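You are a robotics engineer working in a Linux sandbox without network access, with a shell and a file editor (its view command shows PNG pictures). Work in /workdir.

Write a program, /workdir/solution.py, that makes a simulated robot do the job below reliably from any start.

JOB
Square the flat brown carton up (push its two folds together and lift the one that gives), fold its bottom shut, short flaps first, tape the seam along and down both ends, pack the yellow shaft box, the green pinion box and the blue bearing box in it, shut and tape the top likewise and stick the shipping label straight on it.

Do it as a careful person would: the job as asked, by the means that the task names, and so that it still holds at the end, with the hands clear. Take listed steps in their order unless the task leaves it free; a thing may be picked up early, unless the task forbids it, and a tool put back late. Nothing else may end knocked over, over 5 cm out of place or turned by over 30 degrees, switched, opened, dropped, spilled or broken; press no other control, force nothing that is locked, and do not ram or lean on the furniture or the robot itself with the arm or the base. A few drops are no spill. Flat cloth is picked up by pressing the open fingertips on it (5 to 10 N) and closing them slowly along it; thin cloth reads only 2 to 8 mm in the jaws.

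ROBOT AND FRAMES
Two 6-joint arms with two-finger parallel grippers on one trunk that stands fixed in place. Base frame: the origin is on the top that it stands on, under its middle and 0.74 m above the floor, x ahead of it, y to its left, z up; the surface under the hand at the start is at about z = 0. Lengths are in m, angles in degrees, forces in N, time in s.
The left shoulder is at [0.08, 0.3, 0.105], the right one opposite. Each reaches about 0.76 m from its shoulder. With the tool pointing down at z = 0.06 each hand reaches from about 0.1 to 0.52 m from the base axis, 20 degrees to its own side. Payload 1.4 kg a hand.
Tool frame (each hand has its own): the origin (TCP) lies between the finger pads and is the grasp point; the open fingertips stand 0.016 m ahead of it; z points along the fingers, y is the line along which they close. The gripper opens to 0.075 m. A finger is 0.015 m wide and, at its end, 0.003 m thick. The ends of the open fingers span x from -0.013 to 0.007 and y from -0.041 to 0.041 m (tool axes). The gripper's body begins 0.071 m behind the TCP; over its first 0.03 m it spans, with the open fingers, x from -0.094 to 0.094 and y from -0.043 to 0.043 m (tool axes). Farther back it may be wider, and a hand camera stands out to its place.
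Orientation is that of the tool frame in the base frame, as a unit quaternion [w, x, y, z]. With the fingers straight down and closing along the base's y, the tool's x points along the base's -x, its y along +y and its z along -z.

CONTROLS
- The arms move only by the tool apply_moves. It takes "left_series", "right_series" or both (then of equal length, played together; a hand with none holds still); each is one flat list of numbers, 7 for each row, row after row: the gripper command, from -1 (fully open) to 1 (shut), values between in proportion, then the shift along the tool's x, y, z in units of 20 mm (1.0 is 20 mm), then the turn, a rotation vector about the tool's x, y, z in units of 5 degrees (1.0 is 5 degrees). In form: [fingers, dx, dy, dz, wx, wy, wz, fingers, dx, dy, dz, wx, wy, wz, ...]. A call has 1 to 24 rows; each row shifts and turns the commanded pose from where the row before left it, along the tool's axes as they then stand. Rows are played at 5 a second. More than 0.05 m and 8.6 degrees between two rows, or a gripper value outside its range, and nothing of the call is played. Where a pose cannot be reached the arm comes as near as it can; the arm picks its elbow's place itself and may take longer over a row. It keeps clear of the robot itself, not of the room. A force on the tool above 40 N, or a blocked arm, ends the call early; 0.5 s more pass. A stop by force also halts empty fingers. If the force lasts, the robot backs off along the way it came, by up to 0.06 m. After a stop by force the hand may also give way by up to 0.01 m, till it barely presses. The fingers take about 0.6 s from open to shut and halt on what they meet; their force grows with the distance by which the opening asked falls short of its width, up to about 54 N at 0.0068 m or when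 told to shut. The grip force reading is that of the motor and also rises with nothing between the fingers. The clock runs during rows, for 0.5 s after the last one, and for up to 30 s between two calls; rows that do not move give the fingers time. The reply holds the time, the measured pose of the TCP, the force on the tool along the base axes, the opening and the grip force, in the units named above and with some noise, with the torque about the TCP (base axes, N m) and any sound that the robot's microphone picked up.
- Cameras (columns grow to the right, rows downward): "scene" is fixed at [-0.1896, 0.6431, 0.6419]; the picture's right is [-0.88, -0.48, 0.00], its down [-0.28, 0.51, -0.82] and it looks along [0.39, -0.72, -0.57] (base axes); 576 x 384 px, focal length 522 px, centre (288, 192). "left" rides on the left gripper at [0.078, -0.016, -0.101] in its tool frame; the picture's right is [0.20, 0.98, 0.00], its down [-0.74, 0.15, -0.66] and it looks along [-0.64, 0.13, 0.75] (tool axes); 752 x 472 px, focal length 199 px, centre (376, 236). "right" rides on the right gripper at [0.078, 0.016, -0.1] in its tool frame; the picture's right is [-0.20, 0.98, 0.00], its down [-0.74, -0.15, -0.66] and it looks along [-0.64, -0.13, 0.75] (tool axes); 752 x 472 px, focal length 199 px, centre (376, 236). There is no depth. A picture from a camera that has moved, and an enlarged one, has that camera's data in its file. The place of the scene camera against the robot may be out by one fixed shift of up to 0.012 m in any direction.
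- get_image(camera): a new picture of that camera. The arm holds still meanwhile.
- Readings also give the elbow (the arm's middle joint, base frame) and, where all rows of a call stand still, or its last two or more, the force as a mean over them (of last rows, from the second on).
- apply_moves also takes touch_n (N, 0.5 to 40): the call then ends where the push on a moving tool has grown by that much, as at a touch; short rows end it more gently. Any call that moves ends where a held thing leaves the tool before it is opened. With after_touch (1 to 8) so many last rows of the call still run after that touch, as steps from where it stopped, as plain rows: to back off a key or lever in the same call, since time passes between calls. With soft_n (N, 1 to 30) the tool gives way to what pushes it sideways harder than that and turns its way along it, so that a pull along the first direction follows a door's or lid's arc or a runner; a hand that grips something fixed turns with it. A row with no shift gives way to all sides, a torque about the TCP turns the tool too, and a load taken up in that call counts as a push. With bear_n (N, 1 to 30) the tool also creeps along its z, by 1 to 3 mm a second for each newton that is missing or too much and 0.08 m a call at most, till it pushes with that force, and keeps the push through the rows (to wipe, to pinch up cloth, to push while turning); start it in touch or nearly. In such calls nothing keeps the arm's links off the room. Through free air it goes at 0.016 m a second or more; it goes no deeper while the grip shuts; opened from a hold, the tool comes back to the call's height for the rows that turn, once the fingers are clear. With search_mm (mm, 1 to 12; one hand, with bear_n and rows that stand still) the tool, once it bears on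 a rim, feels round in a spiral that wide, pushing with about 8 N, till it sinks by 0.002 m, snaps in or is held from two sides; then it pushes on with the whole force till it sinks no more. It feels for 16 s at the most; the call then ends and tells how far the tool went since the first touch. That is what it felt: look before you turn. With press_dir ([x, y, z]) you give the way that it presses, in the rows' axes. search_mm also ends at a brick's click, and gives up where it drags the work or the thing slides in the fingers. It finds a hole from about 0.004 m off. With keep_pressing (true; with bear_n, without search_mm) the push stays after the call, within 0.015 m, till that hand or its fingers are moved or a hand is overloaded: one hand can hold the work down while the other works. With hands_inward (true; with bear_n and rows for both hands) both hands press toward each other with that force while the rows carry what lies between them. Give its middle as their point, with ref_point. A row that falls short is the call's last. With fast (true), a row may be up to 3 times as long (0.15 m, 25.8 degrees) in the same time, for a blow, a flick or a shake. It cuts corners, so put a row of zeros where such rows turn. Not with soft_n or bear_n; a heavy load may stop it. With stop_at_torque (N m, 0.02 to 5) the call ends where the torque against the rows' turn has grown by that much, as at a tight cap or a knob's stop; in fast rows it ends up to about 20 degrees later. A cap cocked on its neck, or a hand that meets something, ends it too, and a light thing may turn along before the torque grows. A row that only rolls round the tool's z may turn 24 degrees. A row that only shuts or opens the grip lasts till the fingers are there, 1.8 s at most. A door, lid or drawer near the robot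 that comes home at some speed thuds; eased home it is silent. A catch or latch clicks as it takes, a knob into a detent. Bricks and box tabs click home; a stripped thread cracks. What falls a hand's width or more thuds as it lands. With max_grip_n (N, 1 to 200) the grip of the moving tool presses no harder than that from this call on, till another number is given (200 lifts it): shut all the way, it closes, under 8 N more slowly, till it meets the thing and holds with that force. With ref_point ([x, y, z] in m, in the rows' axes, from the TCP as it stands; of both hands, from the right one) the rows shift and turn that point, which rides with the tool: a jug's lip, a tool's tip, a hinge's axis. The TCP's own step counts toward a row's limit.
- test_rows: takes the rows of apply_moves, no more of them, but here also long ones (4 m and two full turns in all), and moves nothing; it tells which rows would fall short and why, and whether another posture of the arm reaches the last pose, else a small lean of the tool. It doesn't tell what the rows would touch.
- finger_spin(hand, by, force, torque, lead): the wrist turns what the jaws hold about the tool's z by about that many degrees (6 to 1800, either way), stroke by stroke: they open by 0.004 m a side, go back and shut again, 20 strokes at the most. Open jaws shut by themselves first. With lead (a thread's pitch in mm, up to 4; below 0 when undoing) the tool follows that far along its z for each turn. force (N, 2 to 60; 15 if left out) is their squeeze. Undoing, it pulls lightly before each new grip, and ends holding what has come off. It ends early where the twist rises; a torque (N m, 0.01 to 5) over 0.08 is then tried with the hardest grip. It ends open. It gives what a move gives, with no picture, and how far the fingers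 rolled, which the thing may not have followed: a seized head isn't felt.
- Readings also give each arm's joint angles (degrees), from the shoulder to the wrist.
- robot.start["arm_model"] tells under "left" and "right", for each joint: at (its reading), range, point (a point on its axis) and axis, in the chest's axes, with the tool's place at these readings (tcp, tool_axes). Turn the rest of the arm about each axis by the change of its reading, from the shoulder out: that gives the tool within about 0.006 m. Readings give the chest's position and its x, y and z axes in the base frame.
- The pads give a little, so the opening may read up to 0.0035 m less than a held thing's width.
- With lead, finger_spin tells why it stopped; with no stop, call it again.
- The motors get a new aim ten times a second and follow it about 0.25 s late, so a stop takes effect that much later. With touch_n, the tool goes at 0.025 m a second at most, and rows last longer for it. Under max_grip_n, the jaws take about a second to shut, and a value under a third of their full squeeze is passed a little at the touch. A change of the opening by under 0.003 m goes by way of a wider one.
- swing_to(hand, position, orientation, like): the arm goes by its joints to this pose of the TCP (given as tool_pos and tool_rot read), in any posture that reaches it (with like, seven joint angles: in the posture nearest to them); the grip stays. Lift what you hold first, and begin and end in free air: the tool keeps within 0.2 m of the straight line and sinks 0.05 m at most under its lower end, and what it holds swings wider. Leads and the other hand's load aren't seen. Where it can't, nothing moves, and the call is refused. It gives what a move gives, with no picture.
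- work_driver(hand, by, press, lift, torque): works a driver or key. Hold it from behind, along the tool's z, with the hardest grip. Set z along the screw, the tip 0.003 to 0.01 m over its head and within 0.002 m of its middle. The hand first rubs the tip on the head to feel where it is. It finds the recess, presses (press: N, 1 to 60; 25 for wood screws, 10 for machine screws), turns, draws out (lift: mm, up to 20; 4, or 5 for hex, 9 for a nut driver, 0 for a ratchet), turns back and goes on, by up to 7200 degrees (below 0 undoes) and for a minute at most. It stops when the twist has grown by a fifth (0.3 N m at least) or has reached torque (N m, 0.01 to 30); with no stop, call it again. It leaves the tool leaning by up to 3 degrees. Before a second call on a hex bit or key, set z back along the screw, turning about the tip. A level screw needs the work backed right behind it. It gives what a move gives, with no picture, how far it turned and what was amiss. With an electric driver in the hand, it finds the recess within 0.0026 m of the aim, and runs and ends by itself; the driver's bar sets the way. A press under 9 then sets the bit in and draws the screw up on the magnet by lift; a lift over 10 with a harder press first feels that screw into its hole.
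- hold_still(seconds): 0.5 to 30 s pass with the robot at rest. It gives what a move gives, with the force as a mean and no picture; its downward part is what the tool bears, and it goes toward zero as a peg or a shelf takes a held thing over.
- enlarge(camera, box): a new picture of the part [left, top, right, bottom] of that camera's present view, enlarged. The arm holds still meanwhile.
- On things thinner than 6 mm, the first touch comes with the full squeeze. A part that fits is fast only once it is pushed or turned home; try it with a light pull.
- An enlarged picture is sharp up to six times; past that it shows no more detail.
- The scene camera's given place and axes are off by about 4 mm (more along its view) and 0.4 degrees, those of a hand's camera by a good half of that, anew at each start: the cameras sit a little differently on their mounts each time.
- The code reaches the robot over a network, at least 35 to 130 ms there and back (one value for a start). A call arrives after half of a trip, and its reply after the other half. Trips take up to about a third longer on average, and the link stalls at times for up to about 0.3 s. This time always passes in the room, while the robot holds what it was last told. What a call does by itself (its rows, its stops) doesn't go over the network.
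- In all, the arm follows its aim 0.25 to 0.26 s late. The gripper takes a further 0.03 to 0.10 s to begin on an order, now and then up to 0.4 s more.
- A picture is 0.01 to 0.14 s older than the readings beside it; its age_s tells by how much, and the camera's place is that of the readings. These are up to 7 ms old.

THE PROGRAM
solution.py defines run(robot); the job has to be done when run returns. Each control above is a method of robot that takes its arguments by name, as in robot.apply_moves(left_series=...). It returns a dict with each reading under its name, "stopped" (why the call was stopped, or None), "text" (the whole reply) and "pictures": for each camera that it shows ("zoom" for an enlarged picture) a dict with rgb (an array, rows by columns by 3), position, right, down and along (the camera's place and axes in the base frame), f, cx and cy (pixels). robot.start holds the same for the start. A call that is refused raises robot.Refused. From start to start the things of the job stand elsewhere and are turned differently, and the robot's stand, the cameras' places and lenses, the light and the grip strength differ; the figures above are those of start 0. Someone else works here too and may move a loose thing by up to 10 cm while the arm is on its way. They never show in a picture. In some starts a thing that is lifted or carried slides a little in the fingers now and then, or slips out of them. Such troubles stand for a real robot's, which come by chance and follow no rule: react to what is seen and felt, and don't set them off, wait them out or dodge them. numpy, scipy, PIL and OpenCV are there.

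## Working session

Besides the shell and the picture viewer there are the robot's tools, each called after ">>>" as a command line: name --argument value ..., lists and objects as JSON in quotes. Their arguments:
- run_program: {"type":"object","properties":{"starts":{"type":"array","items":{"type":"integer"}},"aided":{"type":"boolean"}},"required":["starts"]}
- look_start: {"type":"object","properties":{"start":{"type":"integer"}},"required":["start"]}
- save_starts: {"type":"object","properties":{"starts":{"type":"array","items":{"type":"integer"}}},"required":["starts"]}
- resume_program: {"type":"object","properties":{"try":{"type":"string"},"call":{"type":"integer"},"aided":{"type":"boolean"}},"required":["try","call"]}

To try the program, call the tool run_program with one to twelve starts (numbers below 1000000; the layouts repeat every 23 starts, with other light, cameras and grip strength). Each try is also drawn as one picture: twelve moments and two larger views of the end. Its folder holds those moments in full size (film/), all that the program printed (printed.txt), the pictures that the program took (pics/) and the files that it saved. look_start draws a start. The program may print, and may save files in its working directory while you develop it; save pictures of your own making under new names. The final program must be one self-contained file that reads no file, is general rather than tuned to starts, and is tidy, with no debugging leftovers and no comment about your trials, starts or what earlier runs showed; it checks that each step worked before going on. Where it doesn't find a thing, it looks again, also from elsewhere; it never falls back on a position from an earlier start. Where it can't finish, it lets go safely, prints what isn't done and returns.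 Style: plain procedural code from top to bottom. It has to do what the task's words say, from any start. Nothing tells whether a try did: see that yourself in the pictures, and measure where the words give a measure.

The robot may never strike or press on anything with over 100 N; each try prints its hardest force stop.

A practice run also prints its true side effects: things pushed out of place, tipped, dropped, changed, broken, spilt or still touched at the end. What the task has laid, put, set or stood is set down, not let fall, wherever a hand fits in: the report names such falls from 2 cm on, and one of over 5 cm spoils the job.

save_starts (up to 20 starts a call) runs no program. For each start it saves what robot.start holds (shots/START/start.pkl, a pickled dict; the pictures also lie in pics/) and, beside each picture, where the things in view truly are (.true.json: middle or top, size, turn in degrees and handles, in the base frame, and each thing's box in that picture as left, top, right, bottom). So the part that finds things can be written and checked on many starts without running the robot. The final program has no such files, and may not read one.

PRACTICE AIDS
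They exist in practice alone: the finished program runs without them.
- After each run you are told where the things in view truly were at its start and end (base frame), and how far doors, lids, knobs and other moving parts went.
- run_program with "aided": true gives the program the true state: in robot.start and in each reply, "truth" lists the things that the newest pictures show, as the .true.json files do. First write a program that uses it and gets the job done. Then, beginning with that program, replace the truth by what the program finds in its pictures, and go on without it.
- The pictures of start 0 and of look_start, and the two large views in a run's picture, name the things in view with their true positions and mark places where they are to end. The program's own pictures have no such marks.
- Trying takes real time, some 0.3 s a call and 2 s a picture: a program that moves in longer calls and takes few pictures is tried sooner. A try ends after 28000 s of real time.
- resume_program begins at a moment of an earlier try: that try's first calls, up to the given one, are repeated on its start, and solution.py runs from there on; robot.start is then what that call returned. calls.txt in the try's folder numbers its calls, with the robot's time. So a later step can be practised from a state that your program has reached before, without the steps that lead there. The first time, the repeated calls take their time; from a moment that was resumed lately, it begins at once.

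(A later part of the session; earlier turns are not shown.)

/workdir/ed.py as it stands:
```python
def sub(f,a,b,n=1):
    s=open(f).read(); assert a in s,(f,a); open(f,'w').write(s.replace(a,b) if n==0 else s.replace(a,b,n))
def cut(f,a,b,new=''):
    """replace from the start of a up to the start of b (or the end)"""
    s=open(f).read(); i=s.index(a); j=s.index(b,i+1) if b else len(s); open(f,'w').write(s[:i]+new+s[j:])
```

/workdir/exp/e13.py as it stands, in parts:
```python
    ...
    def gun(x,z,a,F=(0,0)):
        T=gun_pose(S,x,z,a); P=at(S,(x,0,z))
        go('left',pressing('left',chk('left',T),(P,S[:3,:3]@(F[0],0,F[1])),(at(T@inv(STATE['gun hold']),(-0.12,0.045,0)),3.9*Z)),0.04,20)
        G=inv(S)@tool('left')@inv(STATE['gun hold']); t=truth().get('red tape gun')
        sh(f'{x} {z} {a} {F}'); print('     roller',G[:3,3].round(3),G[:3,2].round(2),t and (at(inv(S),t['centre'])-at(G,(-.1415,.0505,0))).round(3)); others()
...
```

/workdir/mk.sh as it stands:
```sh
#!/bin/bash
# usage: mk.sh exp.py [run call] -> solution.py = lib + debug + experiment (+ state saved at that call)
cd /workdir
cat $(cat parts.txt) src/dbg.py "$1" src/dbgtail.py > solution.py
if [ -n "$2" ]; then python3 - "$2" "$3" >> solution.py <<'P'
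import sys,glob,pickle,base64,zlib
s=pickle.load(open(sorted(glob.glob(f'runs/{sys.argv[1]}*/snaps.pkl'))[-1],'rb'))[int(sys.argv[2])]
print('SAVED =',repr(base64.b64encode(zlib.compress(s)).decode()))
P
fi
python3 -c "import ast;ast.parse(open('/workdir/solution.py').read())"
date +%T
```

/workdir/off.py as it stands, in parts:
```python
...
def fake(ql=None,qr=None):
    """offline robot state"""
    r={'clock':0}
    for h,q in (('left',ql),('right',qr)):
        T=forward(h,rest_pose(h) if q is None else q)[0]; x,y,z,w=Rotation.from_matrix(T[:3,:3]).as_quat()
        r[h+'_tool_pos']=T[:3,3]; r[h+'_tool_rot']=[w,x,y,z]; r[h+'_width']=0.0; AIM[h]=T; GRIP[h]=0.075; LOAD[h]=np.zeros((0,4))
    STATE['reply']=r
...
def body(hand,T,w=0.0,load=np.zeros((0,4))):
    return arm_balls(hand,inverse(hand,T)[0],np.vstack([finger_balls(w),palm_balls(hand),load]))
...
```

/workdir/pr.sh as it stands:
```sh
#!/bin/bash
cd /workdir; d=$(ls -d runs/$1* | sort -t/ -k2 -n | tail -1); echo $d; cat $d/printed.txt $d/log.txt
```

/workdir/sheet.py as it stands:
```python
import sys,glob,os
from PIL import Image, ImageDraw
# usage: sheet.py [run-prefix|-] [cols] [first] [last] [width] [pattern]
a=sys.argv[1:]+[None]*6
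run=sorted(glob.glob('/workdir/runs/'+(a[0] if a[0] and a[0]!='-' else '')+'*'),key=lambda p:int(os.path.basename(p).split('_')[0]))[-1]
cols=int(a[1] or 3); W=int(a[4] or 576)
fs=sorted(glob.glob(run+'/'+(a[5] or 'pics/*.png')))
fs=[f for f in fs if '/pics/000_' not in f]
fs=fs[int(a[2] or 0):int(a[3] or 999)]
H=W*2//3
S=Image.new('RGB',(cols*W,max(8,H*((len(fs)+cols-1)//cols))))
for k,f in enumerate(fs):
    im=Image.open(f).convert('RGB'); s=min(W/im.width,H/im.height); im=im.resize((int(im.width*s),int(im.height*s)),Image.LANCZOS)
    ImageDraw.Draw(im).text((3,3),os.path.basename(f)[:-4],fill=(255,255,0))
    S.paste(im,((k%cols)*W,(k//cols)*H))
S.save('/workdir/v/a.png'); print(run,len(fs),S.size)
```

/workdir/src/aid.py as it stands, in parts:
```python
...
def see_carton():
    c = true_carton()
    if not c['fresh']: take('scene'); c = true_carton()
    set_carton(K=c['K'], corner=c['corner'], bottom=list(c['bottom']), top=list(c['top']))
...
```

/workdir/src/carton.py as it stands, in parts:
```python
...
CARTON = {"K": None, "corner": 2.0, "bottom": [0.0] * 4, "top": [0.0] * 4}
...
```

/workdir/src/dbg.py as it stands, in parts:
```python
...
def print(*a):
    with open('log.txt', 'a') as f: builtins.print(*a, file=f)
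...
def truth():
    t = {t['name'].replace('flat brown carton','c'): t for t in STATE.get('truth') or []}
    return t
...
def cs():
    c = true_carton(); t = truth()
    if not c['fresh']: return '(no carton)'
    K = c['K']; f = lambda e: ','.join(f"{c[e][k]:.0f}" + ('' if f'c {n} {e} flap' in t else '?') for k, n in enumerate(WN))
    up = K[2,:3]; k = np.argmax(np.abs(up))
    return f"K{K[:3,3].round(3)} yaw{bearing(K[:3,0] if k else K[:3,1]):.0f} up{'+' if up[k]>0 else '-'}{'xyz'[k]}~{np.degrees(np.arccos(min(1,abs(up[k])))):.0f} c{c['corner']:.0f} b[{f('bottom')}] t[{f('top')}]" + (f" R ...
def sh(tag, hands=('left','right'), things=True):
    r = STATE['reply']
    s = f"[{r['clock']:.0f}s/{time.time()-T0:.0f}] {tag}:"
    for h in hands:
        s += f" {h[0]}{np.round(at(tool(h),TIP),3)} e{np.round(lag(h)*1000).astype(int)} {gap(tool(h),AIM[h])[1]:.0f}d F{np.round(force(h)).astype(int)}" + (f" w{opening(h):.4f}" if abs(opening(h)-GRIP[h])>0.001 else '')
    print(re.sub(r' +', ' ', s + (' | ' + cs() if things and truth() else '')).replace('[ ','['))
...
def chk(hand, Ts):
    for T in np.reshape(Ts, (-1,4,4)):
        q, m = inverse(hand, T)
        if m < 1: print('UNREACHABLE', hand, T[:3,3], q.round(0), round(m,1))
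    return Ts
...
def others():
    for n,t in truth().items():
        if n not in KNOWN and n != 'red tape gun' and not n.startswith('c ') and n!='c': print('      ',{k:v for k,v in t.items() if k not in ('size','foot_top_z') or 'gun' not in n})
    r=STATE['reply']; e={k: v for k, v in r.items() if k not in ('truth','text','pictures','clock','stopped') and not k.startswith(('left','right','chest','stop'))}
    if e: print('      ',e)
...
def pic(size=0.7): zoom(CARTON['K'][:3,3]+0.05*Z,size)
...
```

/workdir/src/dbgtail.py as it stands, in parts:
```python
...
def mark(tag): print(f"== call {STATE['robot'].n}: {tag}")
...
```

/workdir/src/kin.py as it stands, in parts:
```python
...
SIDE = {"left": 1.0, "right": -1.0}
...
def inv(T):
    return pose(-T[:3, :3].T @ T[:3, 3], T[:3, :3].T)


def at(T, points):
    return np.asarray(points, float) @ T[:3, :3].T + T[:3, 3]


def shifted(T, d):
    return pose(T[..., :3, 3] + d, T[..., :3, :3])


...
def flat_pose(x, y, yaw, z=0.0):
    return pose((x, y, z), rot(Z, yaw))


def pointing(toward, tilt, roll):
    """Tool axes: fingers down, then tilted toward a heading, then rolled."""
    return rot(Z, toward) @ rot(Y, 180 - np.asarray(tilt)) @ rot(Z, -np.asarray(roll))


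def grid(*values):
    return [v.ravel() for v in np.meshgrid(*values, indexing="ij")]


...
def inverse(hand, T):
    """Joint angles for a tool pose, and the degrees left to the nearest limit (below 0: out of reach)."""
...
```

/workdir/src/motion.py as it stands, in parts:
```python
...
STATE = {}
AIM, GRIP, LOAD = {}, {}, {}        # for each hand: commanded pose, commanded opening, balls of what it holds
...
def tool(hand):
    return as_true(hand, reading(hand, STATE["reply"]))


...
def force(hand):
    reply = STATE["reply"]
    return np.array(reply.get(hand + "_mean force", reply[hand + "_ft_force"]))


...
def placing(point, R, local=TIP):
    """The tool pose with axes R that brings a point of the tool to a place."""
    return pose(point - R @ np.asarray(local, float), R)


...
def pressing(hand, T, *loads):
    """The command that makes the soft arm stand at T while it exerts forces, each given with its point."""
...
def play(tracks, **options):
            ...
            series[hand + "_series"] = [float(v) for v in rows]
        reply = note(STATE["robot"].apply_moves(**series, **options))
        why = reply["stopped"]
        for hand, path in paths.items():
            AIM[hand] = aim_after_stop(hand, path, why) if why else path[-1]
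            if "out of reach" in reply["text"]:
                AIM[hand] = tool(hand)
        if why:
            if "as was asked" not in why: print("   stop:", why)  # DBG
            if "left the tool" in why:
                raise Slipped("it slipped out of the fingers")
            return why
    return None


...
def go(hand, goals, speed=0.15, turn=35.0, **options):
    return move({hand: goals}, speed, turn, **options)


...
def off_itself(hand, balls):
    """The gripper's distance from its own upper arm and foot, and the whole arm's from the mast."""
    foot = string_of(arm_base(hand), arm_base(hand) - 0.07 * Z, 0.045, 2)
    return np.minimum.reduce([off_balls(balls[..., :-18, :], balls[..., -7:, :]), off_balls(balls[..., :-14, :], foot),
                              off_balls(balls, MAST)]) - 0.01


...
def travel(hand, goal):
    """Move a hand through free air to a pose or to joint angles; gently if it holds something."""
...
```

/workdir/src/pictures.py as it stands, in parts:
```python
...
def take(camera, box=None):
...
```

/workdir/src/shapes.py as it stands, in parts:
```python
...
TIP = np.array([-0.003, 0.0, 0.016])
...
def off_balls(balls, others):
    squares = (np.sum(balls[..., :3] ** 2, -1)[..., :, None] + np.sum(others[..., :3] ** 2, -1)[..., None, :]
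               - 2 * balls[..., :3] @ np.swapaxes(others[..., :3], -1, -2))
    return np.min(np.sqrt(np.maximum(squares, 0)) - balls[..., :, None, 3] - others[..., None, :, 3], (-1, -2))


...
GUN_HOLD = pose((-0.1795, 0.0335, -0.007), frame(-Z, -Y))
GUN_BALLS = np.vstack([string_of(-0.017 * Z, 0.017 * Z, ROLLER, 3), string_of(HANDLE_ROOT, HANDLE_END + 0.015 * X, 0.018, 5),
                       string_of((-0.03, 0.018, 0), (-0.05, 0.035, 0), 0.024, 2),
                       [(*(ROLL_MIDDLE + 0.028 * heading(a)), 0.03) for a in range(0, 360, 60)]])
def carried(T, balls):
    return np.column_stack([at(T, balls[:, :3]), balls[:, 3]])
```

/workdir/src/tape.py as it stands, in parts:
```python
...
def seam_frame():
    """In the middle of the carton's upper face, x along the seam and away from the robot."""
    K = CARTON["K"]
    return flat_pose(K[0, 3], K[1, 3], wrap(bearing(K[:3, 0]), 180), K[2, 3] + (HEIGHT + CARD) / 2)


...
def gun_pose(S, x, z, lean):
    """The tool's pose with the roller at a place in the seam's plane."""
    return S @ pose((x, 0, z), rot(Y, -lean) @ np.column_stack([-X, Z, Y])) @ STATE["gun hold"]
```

```bash
cd /workdir && ./pr.sh | cut -c1-260; python3 sheet.py - 2 -4 999 576
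```

```text
runs/037_start5
[217s/16] gun: l[0.22 0.653 0.088] e[0 7 -8] 1d F[2 7 -2] w0.0220
[226s/37] ready: l[0.152 -0.071 0.327] e[9 2 -42] 9d F[0 2 -6] w0.0220 | K[0.247 0.014 0.137] yaw30 up-z~0 c89 b[88,48,88?,52] t[-0,-1,1?,2?]
== call 134: gun ready
   settle right 0.008 0.4
== call 137: holder above
[231s/52] hold: l[0.152 -0.071 0.327] e[9 2 -42] 9d F[0 0 -3] w0.0220 r[0.282 0.039 0.193] e[21 39 54] 15d F[-2 -1 8] | K[0.25 0.01 0.136] yaw30 up-z~0 c90 b[90,90,90,90] t[-0,2,1,2?]
== call 138: held
   stop: stopped in row 4 (left hand): the arm was blocked; the commanded pose is now the measured one
[233s/57] -0.16 -0.05 65 (0, 0): l[0.169 -0.066 0.278] e[0 0 0] 0d F[0 0 -3] w0.0220 r[0.288 0.052 0.216] e[28 52 76] 21d F[0 0 2] | K[0.254 0.019 0.137] yaw32 up-z~0 c91 b[89,73,89,71] t[-0,1,1,2?]
     roller [-0.139  0.022 -0.089] [-0.02  0.99  0.13] [-0.003  0.007  0.   ]
== call 140: before wall
[236s/65] -0.136 -0.05 65 (0, 0): l[0.184 -0.053 0.346] e[1 0 -15] 2d F[-2 0 -7] w0.0220 r[0.289 0.052 0.215] e[28 52 76] 21d F[0 0 2] | K[0.254 0.019 0.137] yaw32 up-z~0 c91 b[89,73,89,71] t[-0,1,1,2?]
     roller [-0.145 -0.015 -0.021] [-0.01  1.   -0.09] [-0.003  0.006 -0.001]
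[238s/69] -0.136 -0.05 65 (5, 0): l[0.198 -0.046 0.342] e[-10 -5 -5] 4d F[-1 -1 -4] w0.0220 r[0.289 0.052 0.215] e[28 52 76] 21d F[-1 0 3] | K[0.254 0.019 0.137] yaw32 up-z~0 c91 b[89,73,89,71] t[-0,1,1,2?]
     roller [-0.121 -0.015 -0.029] [-0.06  1.   -0.08] [-0.005  0.006  0.   ]
[239s/75] -0.136 -0.025 65 (5, 1): l[0.204 -0.038 0.376] e[-3 1 -6] 2d F[-1 1 -4] w0.0220 r[0.289 0.052 0.215] e[28 52 76] 21d F[0 0 2] | K[0.255 0.019 0.136] yaw32 up-z~0 c91 b[89,73,89,71] t[-0,1,1,2?]
     roller [-0.112 -0.018  0.006] [-0.08  0.99 -0.11] [-0.005  0.006  0.   ]
[241s/79] -0.136 0 65 (5, 1): l[0.201 -0.037 0.391] e[-5 0 -16] 3d F[-2 -1 -6] w0.0220 r[0.289 0.052 0.216] e[28 52 76] 21d F[1 -1 2] | K[0.255 0.019 0.137] yaw32 up-z~0 c91 b[89,72,89,71] t[-0,1,1,2?]
     roller [-0.112 -0.01   0.02 ] [-0.07  0.99 -0.07] [-0.006  0.006 -0.   ]
[242s/84] -0.132 0.009 68 (5, -4): l[0.193 -0.043 0.378] e[-10 1 12] 7d F[-1 0 -6] w0.0220 r[0.289 0.052 0.216] e[28 52 76] 21d F[0 1 2] | K[0.258 0.021 0.137] yaw32 up-z~0 c91 b[89,73,89,70] t[-0,1,1,2?]
     roller [-0.107  0.004  0.005] [-0.05  1.   -0.  ] [-0.005  0.006  0.001]
   stop: stopped in row 2 (left hand): the force on the tool passed its limit at 40 N (the readings are from after the stop); the commanded pose is now the measured one
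[243s/87] -0.12 0.012 70 (2, -8): l[0.189 -0.045 0.355] e[0 0 0] 0d F[-1 -1 -3] w0.0220 r[0.293 0.058 0.227] e[33 58 88] 24d F[1 -1 1] | K[0.263 0.03 0.137] yaw34 up-z~0 c90 b[88,63,88,62] t[-0,1,1,2?]
     roller [-0.109  0.019 -0.016] [-0.03  1.    0.07] [-0.006  0.005  0.003]
[245s/93] -0.09 0.012 70 (3, -8): l[0.214 -0.035 0.329] e[-11 -4 -9] 3d F[-5 -1 -4] w0.0220 r[0.297 0.059 0.23 ] e[37 59 91] 25d F[1 0 1] | K[0.298 0.047 0.137] yaw32 up-z~0 c88 b[89,62,89,60] t[-0,1,1,2?]
     roller [-0.067  0.036 -0.039] [-0.02  0.98  0.18] [-0.006  0.005  0.003]
== call 150: end
/workdir/runs/037_start5 4 (1152, 768)
```

View /workdir/v/a.png

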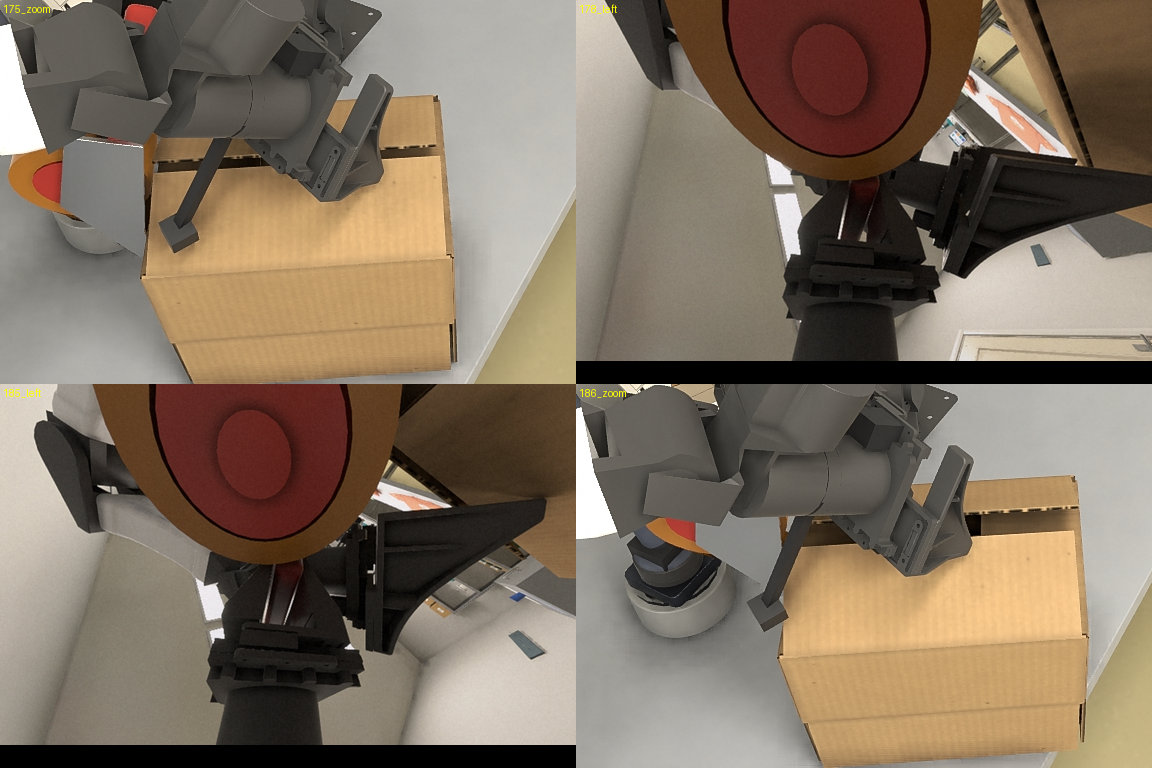

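```bash
cd /workdir && cat > /tmp/t.py <<'E'
exec(open('/workdir/off.py').read())
fake(); STATE['gun hold']=GUN_HOLD; load=carried(inv(GUN_HOLD),GUN_BALLS)
for zt in (0.19,0.106):
 for hd in (10,20,30,40):
  S=flat_pose(0.25,0.0,hd,zt)
  for a in (65,80):
    path=[(-.16,-.05,a),(-.136,-.05,a),(-.136,0,a),(-.124,.012,a+5),(-.08,.012,a+5)]
    T=np.array([gun_pose(S,*p) for p in path]); B=body('left',T,0.022,load)
    sweep=B.reshape(-1,4)
    x,tw,ti=grid((0.07,0.09),np.r_[-40:41:10,140:221:10],np.arange(0,61,5))
    H=S@placing(np.column_stack([x,0*x,0*x+0.003]),pointing(tw,ti,0))
    q,m=inverse('right',H); ok=m>8
    room=np.array([off_balls(body('right',h,0.075),sweep) if o else -1 for h,o in zip(H,ok)]); k=np.argmax(room)
    print(zt,hd,a,'left margin',inverse('left',T)[1].round(),'self',off_itself('left',B).min().round(3),'holder',x[k],tw[k],ti[k],q[k].round(),room[k].round(3))
S=flat_pose(0.25,0.01,30,0.19)
print(off_balls(body('right',S@placing(np.array([0.042,0.009,0.003]),pointing(40,45,0)),0.075),body('left',gun_pose(S,-.16,-.05,65),0.022,load)),off_itself('left',body('left',gun_pose(S,-.16,-.05,65),0.022,load)))
E
python3 /tmp/t.py | sed 's/\. / /g; s/  */ /g'
```

```text
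0.19 10 65 left margin [37 39 39 38 44.] self 0.046 holder 0.09 40 55 [ 48 -8 110 23 2 1.] 0.032
0.19 10 80 left margin [36 36 36 36 37.] self 0.025 holder 0.09 40 30 [48 15 72 64 1 1.] 0.063
0.19 20 65 left margin [42 41 41 41 43.] self 0.055 holder 0.09 40 60 [ 46 -9 114 15 12 7.] 0.036
0.19 20 80 left margin [46 44 44 44 42.] self 0.043 holder 0.09 40 60 [ 46 -9 114 15 12 7.] 0.051
0.19 30 65 left margin [46 45 46 47 44.] self 0.061 holder 0.09 40 60 [ 44 -6 111 17 22 14.] 0.032
0.19 30 80 left margin [52 50 53 54 48.] self 0.037 holder 0.09 40 60 [ 44 -6 111 17 22 14.] 0.041
0.19 40 65 left margin [50 48 53 54 48.] self 0.066 holder 0.09 40 60 [ 43 -2 107 21 31 20.] 0.022
0.19 40 80 left margin [42 45 45 44 52.] self 0.047 holder 0.09 40 60 [ 43 -2 107 21 31 20.] 0.03
0.106 10 65 left margin [23 24 35 38 41.] self 0.017 holder 0.09 40 55 [ 48 -5 127 3 2 1.] 0.032
0.106 10 80 left margin [25 25 36 36 37.] self -0.008 holder 0.09 40 30 [48 12 94 44 1 1.] 0.061
0.106 20 65 left margin [25 25 36 40 40.] self 0.033 holder 0.09 40 60 [ 46 -5 131 -5 12 7.] 0.036
0.106 20 80 left margin [29 28 39 42 41.] self 0.008 holder 0.09 40 60 [ 46 -5 131 -5 12 7.] 0.051
0.106 30 65 left margin [28 27 38 42 41.] self 0.023 holder 0.09 40 60 [ 44 -2 127 -3 22 14.] 0.032
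0.106 30 80 left margin [34 32 42 46 43.] self 0.002 holder 0.09 40 60 [ 44 -2 127 -3 22 14.] 0.041
0.106 40 65 left margin [32 30 40 45 42.] self 0.028 holder 0.09 40 60 [ 43 2 123 1 31 20.] 0.022
0.106 40 80 left margin [41 38 45 44 47.] self 0.016 holder 0.09 40 60 [ 43 2 123 1 31 20.] 0.03
0.007347023663985253 0.061844739957765286
```

```bash
cd /workdir && python3 - <<'E'
exec(open('ed.py').read())
sub('src/motion.py','''        if why:
            if "as was asked"''','''        if why:
            if "now the measured one" in why:
                AIM.update({hand: tool(hand) for hand in SIDE})
            if "as was asked"''')
open('src/dbg.py','a').write('''def gun(x,z,a,F=(0,0),y=0,quiet=False):
    S=shifted(seam_frame(),y*seam_frame()[:3,1]); T=gun_pose(S,x,z,a); P=at(S,(x,0,z)); h=STATE['taper']
    go(h,pressing(h,chk(h,T),(P,S[:3,:3]@(F[0],0,F[1])),(at(T@inv(STATE['gun hold']),(-0.12,0.045,0)),3.9*Z)),0.04,20)
    G=inv(seam_frame())@tool(h)@inv(STATE['gun hold']); t=truth().get('red tape gun')
    if not quiet:
        print(re.sub(r' +',' ',f"#{STATE['robot'].n} {x} {z} {a} {F} roller{(G[:3,3]*1000).round()} a{np.degrees(np.arctan2(-G[2,0],-G[0,0])):.0f} ax{G[[0,2],2].round(2)} err{t and (1000*(at(inv(seam_frame()),t['centre'])-at(G,(-.1415,.0505,0)))).round()} F{(force(h)@S[:3,:3]).round()} {cs().split(' t[')[0] if CARTON['K'][2,2]<0 else cs()}".replace('. ',' ').replace('.]',']'))); others()
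''')
E
cat > exp/e15.py <<'E'
def run(robot):
    S=seam_frame(); GRIP['right']=0.075
    gun(-0.18,0,78)
    H=S@placing(np.array([0.088,0,0.003]),pointing(35,50,0))
    travel('right',shifted(H,0.07*Z))
    go('right',[H,pressing('right',H,(at(H,TIP),-10*Z))],0.05); sh('hold'); see_carton(); mark('held')
    gun(-0.16,-0.05,78); mark('before wall')
    gun(-0.136,-0.05,78); gun(-0.136,-0.05,78,(5,0))
    gun(-0.136,-0.025,78,(5,1)); gun(-0.136,0,78,(5,1)); gun(-0.132,0.009,78,(5,-2)); gun(-0.12,0.012,78,(2,-6)); gun(-0.08,0.012,80,(3,-8)); take('right'); pic(0.5)
E
./mk.sh exp/e15.py 037 134
```

```text
00:53:40
```

>>> resume_program --try "037_start5" --call 134 --aided true

```text
start 5: the program ran to its end; ended at 246 s after 14 calls; force stops 0; side effects: spares carton back bottom is still touched; spares carton front bottom is still touched; spares gun is still touched; picture: runs/038_start5/film.png
truly, at the start (base frame, m): flat brown carton middle [0.316, 0.24, 0.002], turned 101.0 degrees; yellow shaft box middle [0.191, 0.015, 0.017], turned -5.0 degrees; flat brown carton inside top [0.359, 0.249, 0.089], turned 101.0 degrees; green pinion box middle [0.181, -0.083, 0.015], turned -57.0 degrees; blue bearing box middle [0.326, -0.017, 0.01], turned 109.0 degrees; shipping label middle [0.085, 0.606, 0.075], turned 89.0 degrees; flat brown carton front bottom flap middle [0.408, 0.258, 0.002], turned to 0.0 degrees (shut 90.0, open 0.0); flat brown carton left bottom flap middle [0.411, 0.223, 0.009], turned to 0.0 degrees (shut 90.0, open 0.0); flat brown carton left wall middle [0.322, 0.206, 0.009], turned to 2.0 degrees (shut 90.0, open 0.0); flat brown carton back bottom flap middle [0.374, 0.425, 0.012], turned to 0.0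 degrees (shut 90.0, open 0.0); flat brown carton back wall middle [0.282, 0.407, 0.012], turned to 178.0 degrees (shut 90.0, open 0.0); flat brown carton front top flap middle [0.224, 0.222, 0.002], turned to 0.0 degrees (shut 90.0, open 0.0); flat brown carton left top flap middle [0.234, 0.188, 0.009], turned to 0.0 degrees (shut 90.0, open 0.0); flat brown carton back top flap middle [0.19, 0.388, 0.012], turned to 0.0 degrees (shut 90.0, open 0.0); red tape gun middle [0.264, 0.67, 0.029], turned -90.0 degrees
truly, at the end (base frame, m): flat brown carton middle [0.298, -0.064, 0.136], turned 32.0 degrees; flat brown carton inside top [0.253, 0.01, 0.181], turned 32.0 degrees; shipping label middle [0.085, 0.606, 0.075], turned 89.0 degrees; flat brown carton right bottom flap middle [0.32, 0.053, 0.183], turned to 90.0 degrees (shut 90.0, open 0.0); red tape gun middle [0.166, -0.033, 0.346], turned -146.0 degrees; flat brown carton right wall middle [0.357, 0.075, 0.136], turned to 89.2 degrees (shut 90.0, open 0.0); flat brown carton front bottom flap middle [0.276, -0.027, 0.187], turned to 90.3 degrees (shut 90.0, open 0.0); flat brown carton back bottom flap middle [0.232, 0.048, 0.187], turned to 90.3 degrees (shut 90.0, open 0.0); flat brown carton back wall middle [0.209, 0.085, 0.136], turned to 90.8 degrees (shut 90.0, open 0.0); flat brown carton left bottom flap middle [0.187, -0.031, 0.183], turned to 90.0 degrees (shut 90.0, open 0.0); flat brown carton right top flap middle [0.357, 0.075, 0.047], turned to -0.0 degrees (shut 90.0, open 0.0); flat brown carton front top flap middle [0.298, -0.063, 0.043], turned to 1.1 degrees (shut 90.0, open 0.0); flat brown carton left wall middle [0.15, -0.053, 0.136], turned to 89.2 degrees (shut 90.0, open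 0.0); flat brown carton left top flap middle [0.151, -0.053, 0.047], turned to 1.2 degrees (shut 90.0, open 0.0)
truly, parts that move: flat brown carton front bottom flap turns from 90 (shut) to 0 (open) degrees: 0 at the start, 0 to 90.3 on the way, 90.3 at the end; flat brown carton left bottom flap turns from 90 (shut) to 0 (open) degrees: 0 at the start, 0 to 90 on the way, 90 at the end; flat brown carton left wall turns from 90 (shut) to 0 (open) degrees: 2 at the start, 2 to 89.2 on the way, 89.2 at the end; flat brown carton back bottom flap turns from 90 (shut) to 0 (open) degrees: 0 at the start, 0 to 90.3 on the way, 90.3 at the end; flat brown carton back wall turns from 90 (shut) to 0 (open) degrees: 178 at the start, 90.5 to 178 on the way, 90.8 at the end; flat brown carton front top flap turns from 90 (shut) to 0 (open) degrees: 0 at the start, -0.9 to 1.2 on the way, 1.1 at the end; flat brown carton left top flap turns from 90 (shut) to 0 (open) degrees: 0 at the start, 0 to 1.2 on the way, 1.2 at the end; flat brown carton back top flap turns from 90 (shut) to 0 (open) degrees: 0 at the start, 0 to 0 on the way, 0 at the end
```

```bash
cd /workdir && ./pr.sh | cut -c1-260; python3 sheet.py - 2 -4 999 576
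```

```text
runs/038_start5
#135 -0.18 0 78 (0, 0) roller[-176 -1 -1] a78 ax[-0.01 0.01] err[-4 6 -2] F[-0 1 -5] K[0.247 0.014 0.137] yaw30 up-z~0 c89 b[88,48,88?,52]
   settle right 0.009 0.4
[234s/54] hold: l[0.111 -0.095 0.374] e[3 -5 -35] 8d F[1 0 -5] w0.0220 r[0.322 0.059 0.193] e[24 36 65] 16d F[1 1 12] | K[0.248 0.011 0.136] yaw30 up-z~0 c90 b[90,90,88?,90] t[-0,1,1?,2?]
== call 137: held
#138 -0.16 -0.05 78 (0, 0) roller[-156 -1 -52] a79 ax[-0.01 0.01] err[-5 7 -1] F[-1 -1 -2] K[0.248 0.011 0.136] yaw30 up-z~0 c90 b[90,90,88?,90]
== call 138: before wall
#139 -0.136 -0.05 78 (0, 0) roller[-132 -3 -48] a78 ax[-0.01 0.01] err[-4 7 -1] F[-3 -1 -3] K[0.248 0.011 0.136] yaw30 up-z~0 c90 b[90,90,88?,90]
   TEXT 238 heard: rip
#140 -0.136 -0.05 78 (5, 0) roller[-129 -0 -50] a79 ax[-0.02 0.01] err[-7 7 0] F[-5 1 -1] K[0.249 0.011 0.136] yaw30 up-z~0 c90 b[90,90,88?,90]
       {'heard': 'rip'}
   TEXT 240 heard: rip
#141 -0.136 -0.025 78 (5, 1) roller[-124 -3 -24] a80 ax[-0.03 0.01] err[-7 7 1] F[-2 1 -5] K[0.253 0.011 0.137] yaw32 up-z~0 c90 b[90,90,88?,90]
       {'heard': 'rip'}
#142 -0.136 0 78 (5, 1) roller[-119 -2 3] a80 ax[-0.04 -0 ] err[-7 7 0] F[-2 1 -3] K[0.254 0.011 0.136] yaw32 up-z~0 c89 b[90,90,88?,90]
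   TEXT 242 heard: rip
#143 -0.132 0.009 78 (5, -2) roller[-92 1 9] a84 ax[-0.08 0.01] err[-6 6 2] F[-1 -1 -1] K[0.253 0.011 0.136] yaw32 up-z~0 c89 b[90,90,88?,90]
       {'heard': 'rip'}
#144 -0.12 0.012 78 (2, -6) roller[-90 3 8] a83 ax[-0.06 0.02] err[-4 6 3] F[-1 0 3] K[0.253 0.011 0.136] yaw32 up-z~0 c89 b[90,90,88?,90]
   TEXT 246 heard: rip
#145 -0.08 0.012 80 (3, -8) roller[-54 3 7] a84 ax[-0.05 0.03] err[-4 6 4] F[-2 -1 5] K[0.253 0.011 0.136] yaw32 up-z~0 c89 b[90,90,88?,90]
       {'heard': 'rip'}
== call 148: end
/workdir/runs/038_start5 3 (1152, 768)
```

View /workdir/v/a.png

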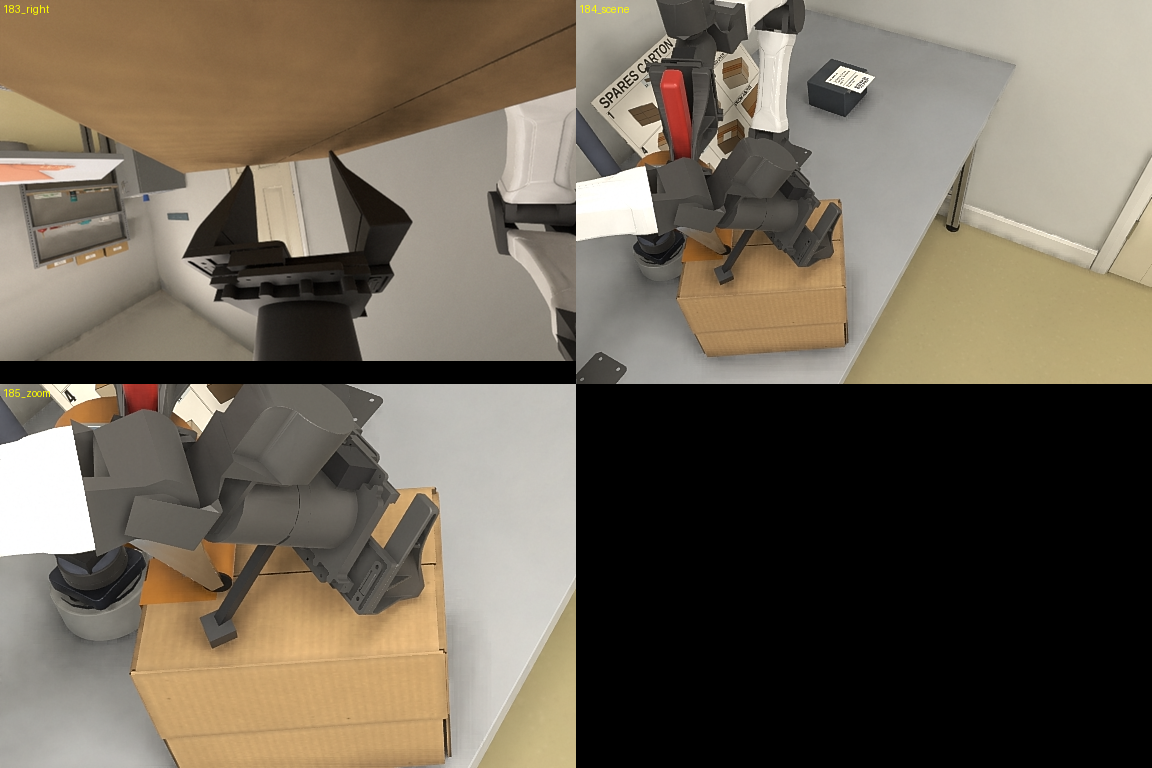

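```bash
cd /workdir && cat > exp/e16.py <<'E'
def run(robot):
    S=seam_frame()
    H=S@placing(np.array([0.088,0,0.003]),pointing(35,50,0))
    go('right',[H,shifted(H,0.03*Z)],0.08); sh('off',R); see_carton(); S=seam_frame()
    H=S@placing(np.array([0.0,-0.066,0.002]),pointing(85,55,0)); GRIP['right']=0.06
    travel('right',shifted(chk('right',H),0.03*Z))
    go('right',[H,pressing('right',H,(at(H,TIP),-9*Z))],0.05); sh('hold',R); see_carton(); mark('held')
    gun(0.0,0.012,70,(0.5,-6)); gun(0.06,0.012,55,(0.5,-6)); gun(0.11,0.012,40,(0.5,-5)); pic(0.5)
    gun(0.124,0.012,35,(0,-4)); gun(0.1325,0.0085,32,(-2,-2)); gun(0.136,0,30,(-3,-0.5)); gun(0.136,-0.025,30,(-4,-0.5)); gun(0.136,-0.06,30,(-4,-0.5)); pic(0.5); mark('down')
    gun(0.136,-0.06,45,(-4,0)); gun(0.139,-0.06,58,(-4,0)); gun(0.145,-0.06,70,(-4,0)); pic(0.5); gun(0.15,-0.07,80,(-2,0)); gun(0.19,-0.07,80); pic(0.5)
E
./mk.sh exp/e16.py 038 145
```

```text
00:56:52
```

>>> resume_program --try "038_start5" --call 145 --aided true

```text
start 5: the program ran to its end; ended at 278 s after 21 calls; force stops 0; side effects: spares carton front bottom is still touched; spares gun is still touched; picture: runs/039_start5/film.png
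truly, at the start (base frame, m): flat brown carton middle [0.316, 0.24, 0.002], turned 101.0 degrees; yellow shaft box middle [0.191, 0.015, 0.017], turned -5.0 degrees; flat brown carton inside top [0.359, 0.249, 0.089], turned 101.0 degrees; green pinion box middle [0.181, -0.083, 0.015], turned -57.0 degrees; blue bearing box middle [0.326, -0.017, 0.01], turned 109.0 degrees; shipping label middle [0.085, 0.606, 0.075], turned 89.0 degrees; flat brown carton front bottom flap middle [0.408, 0.258, 0.002], turned to 0.0 degrees (shut 90.0, open 0.0); flat brown carton left bottom flap middle [0.411, 0.223, 0.009], turned to 0.0 degrees (shut 90.0, open 0.0); flat brown carton left wall middle [0.322, 0.206, 0.009], turned to 2.0 degrees (shut 90.0, open 0.0); flat brown carton back bottom flap middle [0.374, 0.425, 0.012], turned to 0.0 degrees (shut 90.0, open 0.0); flat brown carton back wall middle [0.282, 0.407, 0.012], turned to 178.0 degrees (shut 90.0, open 0.0); flat brown carton front top flap middle [0.224, 0.222, 0.002], turned to 0.0 degrees (shut 90.0, open 0.0); flat brown carton left top flap middle [0.234, 0.188, 0.009], turned to 0.0 degrees (shut 90.0, open 0.0); flat brown carton back top flap middle [0.19, 0.388, 0.012], turned to 0.0 degrees (shut 90.0, open 0.0); red tape gun middle [0.264, 0.67, 0.029], turned -90.0 degrees
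truly, at the end (base frame, m): flat brown carton middle [0.3, -0.065, 0.136], turned 32.0 degrees; flat brown carton front bottom flap middle [0.277, -0.029, 0.187], turned to 90.3 degrees (shut 90.0, open 0.0); red tape gun middle [0.39, 0.101, 0.271], turned -145.0 degrees; flat brown carton left bottom flap middle [0.188, -0.033, 0.183], turned to 90.1 degrees (shut 90.0, open 0.0); flat brown carton right bottom flap middle [0.321, 0.051, 0.183], turned to 90.2 degrees (shut 90.0, open 0.0); flat brown carton back bottom flap middle [0.233, 0.047, 0.187], turned to 90.3 degrees (shut 90.0, open 0.0); flat brown carton left wall middle [0.151, -0.055, 0.136], turned to 89.2 degrees (shut 90.0, open 0.0); flat brown carton right wall middle [0.358, 0.073, 0.136], turned to 89.2 degrees (shut 90.0, open 0.0); flat brown carton front top flap middle [0.299, -0.064, 0.043], turned to 2.4 degrees (shut 90.0, open 0.0); flat brown carton back wall middle [0.21, 0.083, 0.137], turned to 90.8 degrees (shut 90.0, open 0.0); flat brown carton left top flap middle [0.152, -0.054, 0.047], turned to 1.1 degrees (shut 90.0, open 0.0); flat brown carton right top flap middle [0.358, 0.073, 0.047], turned to -0.0 degrees (shut 90.0, open 0.0)
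truly, parts that move: flat brown carton front bottom flap turns from 90 (shut) to 0 (open) degrees: 0 at the start, 0 to 90.3 on the way, 90.3 at the end; flat brown carton left bottom flap turns from 90 (shut) to 0 (open) degrees: 0 at the start, 0 to 90.3 on the way, 90.1 at the end; flat brown carton left wall turns from 90 (shut) to 0 (open) degrees: 2 at the start, 2 to 89.2 on the way, 89.2 at the end; flat brown carton back bottom flap turns from 90 (shut) to 0 (open) degrees: 0 at the start, 0 to 90.3 on the way, 90.3 at the end; flat brown carton back wall turns from 90 (shut) to 0 (open) degrees: 178 at the start, 90.5 to 178 on the way, 90.8 at the end; flat brown carton front top flap turns from 90 (shut) to 0 (open) degrees: 0 at the start, -0.9 to 2.4 on the way, 2.4 at the end; flat brown carton left top flap turns from 90 (shut) to 0 (open) degrees: 0 at the start, 0 to 1.1 on the way, 1.1 at the end; flat brown carton back top flap turns from 90 (shut) to 0 (open) degrees: 0 at the start, 0 to 0 on the way, 0 at the end
```

```bash
cd /workdir && ./pr.sh | grep -v "{'heard" | cut -c1-260; python3 sheet.py - 2 -4 999 576
```

```text
runs/039_start5
   TEXT 246 heard: rip
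[248s/72] off: r[0.324 0.054 0.219] e[0 -1 -3] 0d F[-1 -1 -2] | K[0.253 0.011 0.136] yaw32 up-z~0 c89 b[90,90,88?,90] t[-0,1,1?,2?]
clipped right [ 0.295 -0.059  0.228] [27. 12. 75. 93. 55. 89.] -3.5
[252s/86] hold: r[0.29 -0.046 0.192] e[-3 16 31] 8d F[-1 0 11] | K[0.253 0.011 0.136] yaw32 up-z~0 c89 b[90,90,88?,90] t[-0,1,1?,2?]
== call 148: held
   TEXT 256 heard: rip, rip
#149 0.0 0.012 70 (0.5, -6) roller[3 3 6] a70 ax[-0.01 0.03] err[-3 5 5] F[-3 1 -1] K[0.253 0.011 0.136] yaw32 up-z~0 c89 b[90,90,88?,90]
   TEXT 259 heard: rip, rip
#150 0.06 0.012 55 (0.5, -6) roller[62 4 5] a55 ax[-0.01 0.03] err[-1 4 6] F[-2 1 -0] K[0.253 0.011 0.136] yaw32 up-z~0 c89 b[90,90,88?,90]
   TEXT 262 heard: rip, rip
#151 0.11 0.012 40 (0.5, -5) roller[117 0 4] a41 ax[-0.02 0.02] err[0 3 6] F[-2 2 -1] K[0.253 0.011 0.136] yaw32 up-z~0 c89 b[90,90,88?,90]
#154 0.124 0.012 35 (0, -4) roller[135 0 -5] a36 ax[-0.02 0.02] err[0 3 5] F[-1 1 -4] K[0.254 0.011 0.136] yaw32 up-z~0 c89 b[90,90,90,90]
#155 0.1325 0.0085 32 (-2, -2) roller[125 6 4] a31 ax[0.03 0.03] err[1 3 4] F[-1 -1 -4] K[0.254 0.011 0.136] yaw32 up-z~0 c89 b[90,90,90,90]
#156 0.136 0 30 (-3, -0.5) roller[119 8 7] a27 ax[0.05 0.02] err[1 3 5] F[ 1 -1 -4] K[0.254 0.011 0.136] yaw32 up-z~0 c89 b[90,90,90,90]
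#157 0.136 -0.025 30 (-4, -0.5) roller[104 10 4] a22 ax[0.06 0.02] err[3 4 6] F[ 2 -1 2] K[0.254 0.011 0.136] yaw32 up-z~0 c89 b[90,90,90,90]
   TEXT 269 heard: rip
#158 0.136 -0.06 30 (-4, -0.5) roller[92 11 -0] a16 ax[0.06 0.01] err[2 4 7] F[-0 -1 6] K[0.254 0.011 0.136] yaw32 up-z~0 c89 b[90,90,90,90]
== call 159: down
   TEXT 271 heard: rip
#160 0.136 -0.06 45 (-4, 0) roller[79 10 -0] a30 ax[ 0.05 -0.01] err[2 4 8] F[3 1 8] K[0.254 0.011 0.136] yaw32 up-z~0 c89 b[90,90,90,90]
#161 0.139 -0.06 58 (-4, 0) roller[75 5 1] a46 ax[ 0.08 -0.05] err[1 5 9] F[ 2 1 10] K[0.254 0.01 0.136] yaw32 up-z~0 c89 b[90,90,90,90]
   TEXT 274 heard: rip
#162 0.145 -0.06 70 (-4, 0) roller[103 -14 4] a66 ax[ 0.07 -0.13] err[-1 5 8] F[-0 0 10] K[0.254 0.01 0.136] yaw32 up-z~0 c89 b[90,90,90,90]
   TEXT 276 heard: rip, snap
#164 0.15 -0.07 80 (-2, 0) roller[140 -20 -19] a81 ax[ 0.04 -0.13] err[-1 6 6] F[-2 1 4] K[0.255 0.009 0.136] yaw32 up-z~0 c89 b[90,90,90,90]
#165 0.19 -0.07 80 (0, 0) roller[191 1 -72] a80 ax[-0.01 0.01] err[-2 5 5] F[-1 0 -6] K[0.255 0.009 0.136] yaw32 up-z~0 c89 b[90,90,90,90]
== call 166: end
/workdir/runs/039_start5 4 (1152, 768)
```

View /workdir/v/a.png

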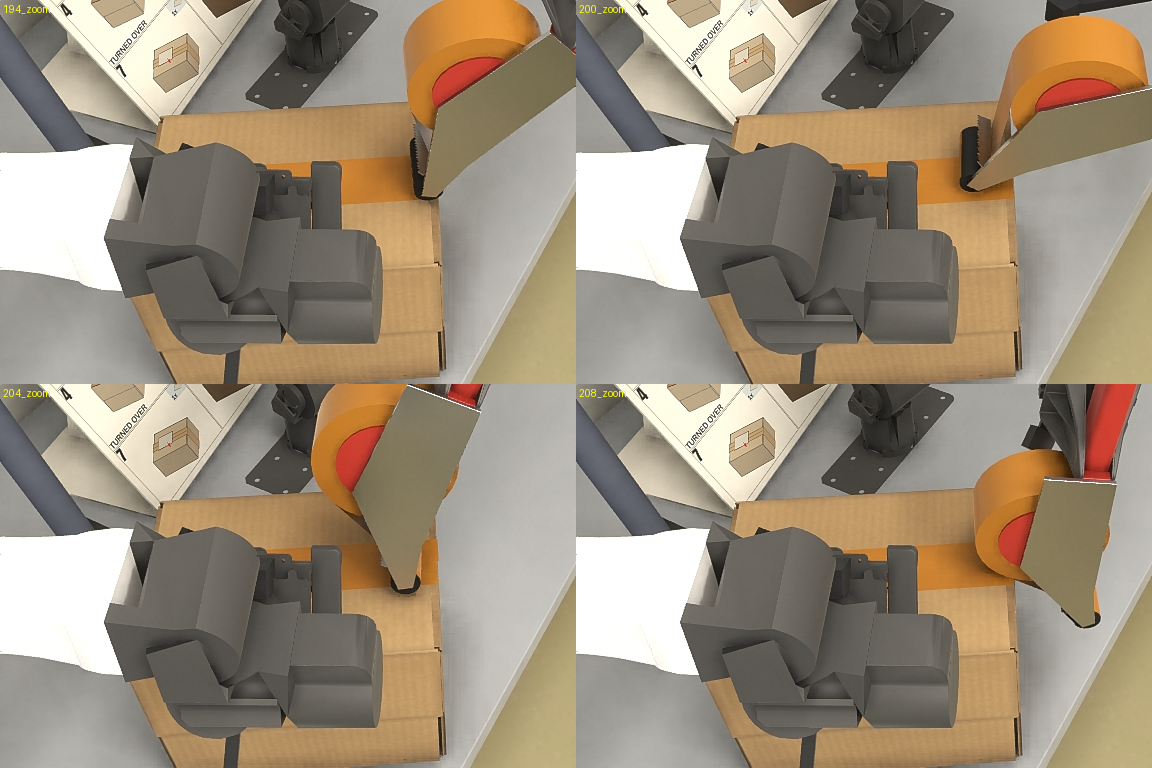

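```bash
cd /workdir && cat > exp/e17.py <<'E'
def run(robot):
    gun(0.124,0.012,35,(0,-2)); gun(0.135,0.008,32,(0,-0.5)); gun(0.138,-0.008,28,(0,-0.5)); gun(0.136,-0.012,25,(-2,-0.5)); gun(0.136,-0.03,25,(-4,-0.5)); gun(0.136,-0.065,25,(-4,-0.5)); pic(0.5); mark('down')
    for a in (35,45,52,60,68): gun(0.136,-0.065,a,(-4,0))
    pic(0.5); gun(0.19,-0.065,65); gun(0.19,0.03,65); pic(0.5)
E
./mk.sh exp/e17.py 039 151
```

```text
01:01:13
```

>>> resume_program --try "039_start5" --call 151 --aided true

```text
start 5: the program ran to its end; ended at 284 s after 17 calls; force stops 0; side effects: spares carton front bottom is still touched; spares gun is still touched; picture: runs/040_start5/film.png
truly, at the start (base frame, m): flat brown carton middle [0.316, 0.24, 0.002], turned 101.0 degrees; yellow shaft box middle [0.191, 0.015, 0.017], turned -5.0 degrees; flat brown carton inside top [0.359, 0.249, 0.089], turned 101.0 degrees; green pinion box middle [0.181, -0.083, 0.015], turned -57.0 degrees; blue bearing box middle [0.326, -0.017, 0.01], turned 109.0 degrees; shipping label middle [0.085, 0.606, 0.075], turned 89.0 degrees; flat brown carton front bottom flap middle [0.408, 0.258, 0.002], turned to 0.0 degrees (shut 90.0, open 0.0); flat brown carton left bottom flap middle [0.411, 0.223, 0.009], turned to 0.0 degrees (shut 90.0, open 0.0); flat brown carton left wall middle [0.322, 0.206, 0.009], turned to 2.0 degrees (shut 90.0, open 0.0); flat brown carton back bottom flap middle [0.374, 0.425, 0.012], turned to 0.0 degrees (shut 90.0, open 0.0); flat brown carton back wall middle [0.282, 0.407, 0.012], turned to 178.0 degrees (shut 90.0, open 0.0); flat brown carton front top flap middle [0.224, 0.222, 0.002], turned to 0.0 degrees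 (shut 90.0, open 0.0); flat brown carton left top flap middle [0.234, 0.188, 0.009], turned to 0.0 degrees (shut 90.0, open 0.0); flat brown carton back top flap middle [0.19, 0.388, 0.012], turned to 0.0 degrees (shut 90.0, open 0.0); red tape gun middle [0.264, 0.67, 0.029], turned -90.0 degrees
truly, at the end (base frame, m): flat brown carton middle [0.294, -0.066, 0.136], turned 34.0 degrees; shipping label middle [0.085, 0.606, 0.075], turned 89.0 degrees; flat brown carton front bottom flap middle [0.27, -0.03, 0.187], turned to 90.2 degrees (shut 90.0, open 0.0); red tape gun middle [0.426, 0.121, 0.376], turned -144.0 degrees; flat brown carton right bottom flap middle [0.312, 0.051, 0.183], turned to 90.0 degrees (shut 90.0, open 0.0); flat brown carton left bottom flap middle [0.182, -0.037, 0.183], turned to 90.0 degrees (shut 90.0, open 0.0); flat brown carton back bottom flap middle [0.224, 0.044, 0.187], turned to 90.1 degrees (shut 90.0, open 0.0); flat brown carton right wall middle [0.349, 0.074, 0.136], turned to 89.3 degrees (shut 90.0, open 0.0); flat brown carton front top flap middle [0.294, -0.065, 0.043], turned to 1.2 degrees (shut 90.0, open 0.0); flat brown carton left wall middle [0.146, -0.06, 0.136], turned to 89.3 degrees (shut 90.0, open 0.0); flat brown carton back wall middle [0.2, 0.08, 0.136], turned to 90.7 degrees (shut 90.0, open 0.0); flat brown carton right top flap middle [0.349, 0.074, 0.047], turned to -0.0 degrees (shut 90.0, open 0.0); flat brown carton left top flap middle [0.146, -0.06, 0.047], turned to 1.1 degrees (shut 90.0, open 0.0)
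truly, parts that move: flat brown carton front bottom flap turns from 90 (shut) to 0 (open) degrees: 0 at the start, 0 to 90.3 on the way, 90.2 at the end; flat brown carton left bottom flap turns from 90 (shut) to 0 (open) degrees: 0 at the start, 0 to 90 on the way, 90 at the end; flat brown carton left wall turns from 90 (shut) to 0 (open) degrees: 2 at the start, 2 to 89.3 on the way, 89.3 at the end; flat brown carton back bottom flap turns from 90 (shut) to 0 (open) degrees: 0 at the start, 0 to 90.3 on the way, 90.1 at the end; flat brown carton back wall turns from 90 (shut) to 0 (open) degrees: 178 at the start, 90.7 to 178 on the way, 90.7 at the end; flat brown carton front top flap turns from 90 (shut) to 0 (open) degrees: 0 at the start, 0 to 1.2 on the way, 1.2 at the end; flat brown carton left top flap turns from 90 (shut) to 0 (open) degrees: 0 at the start, 0 to 1.2 on the way, 1.1 at the end; flat brown carton back top flap turns from 90 (shut) to 0 (open) degrees: 0 at the start, 0 to 0 on the way, 0 at the end
```

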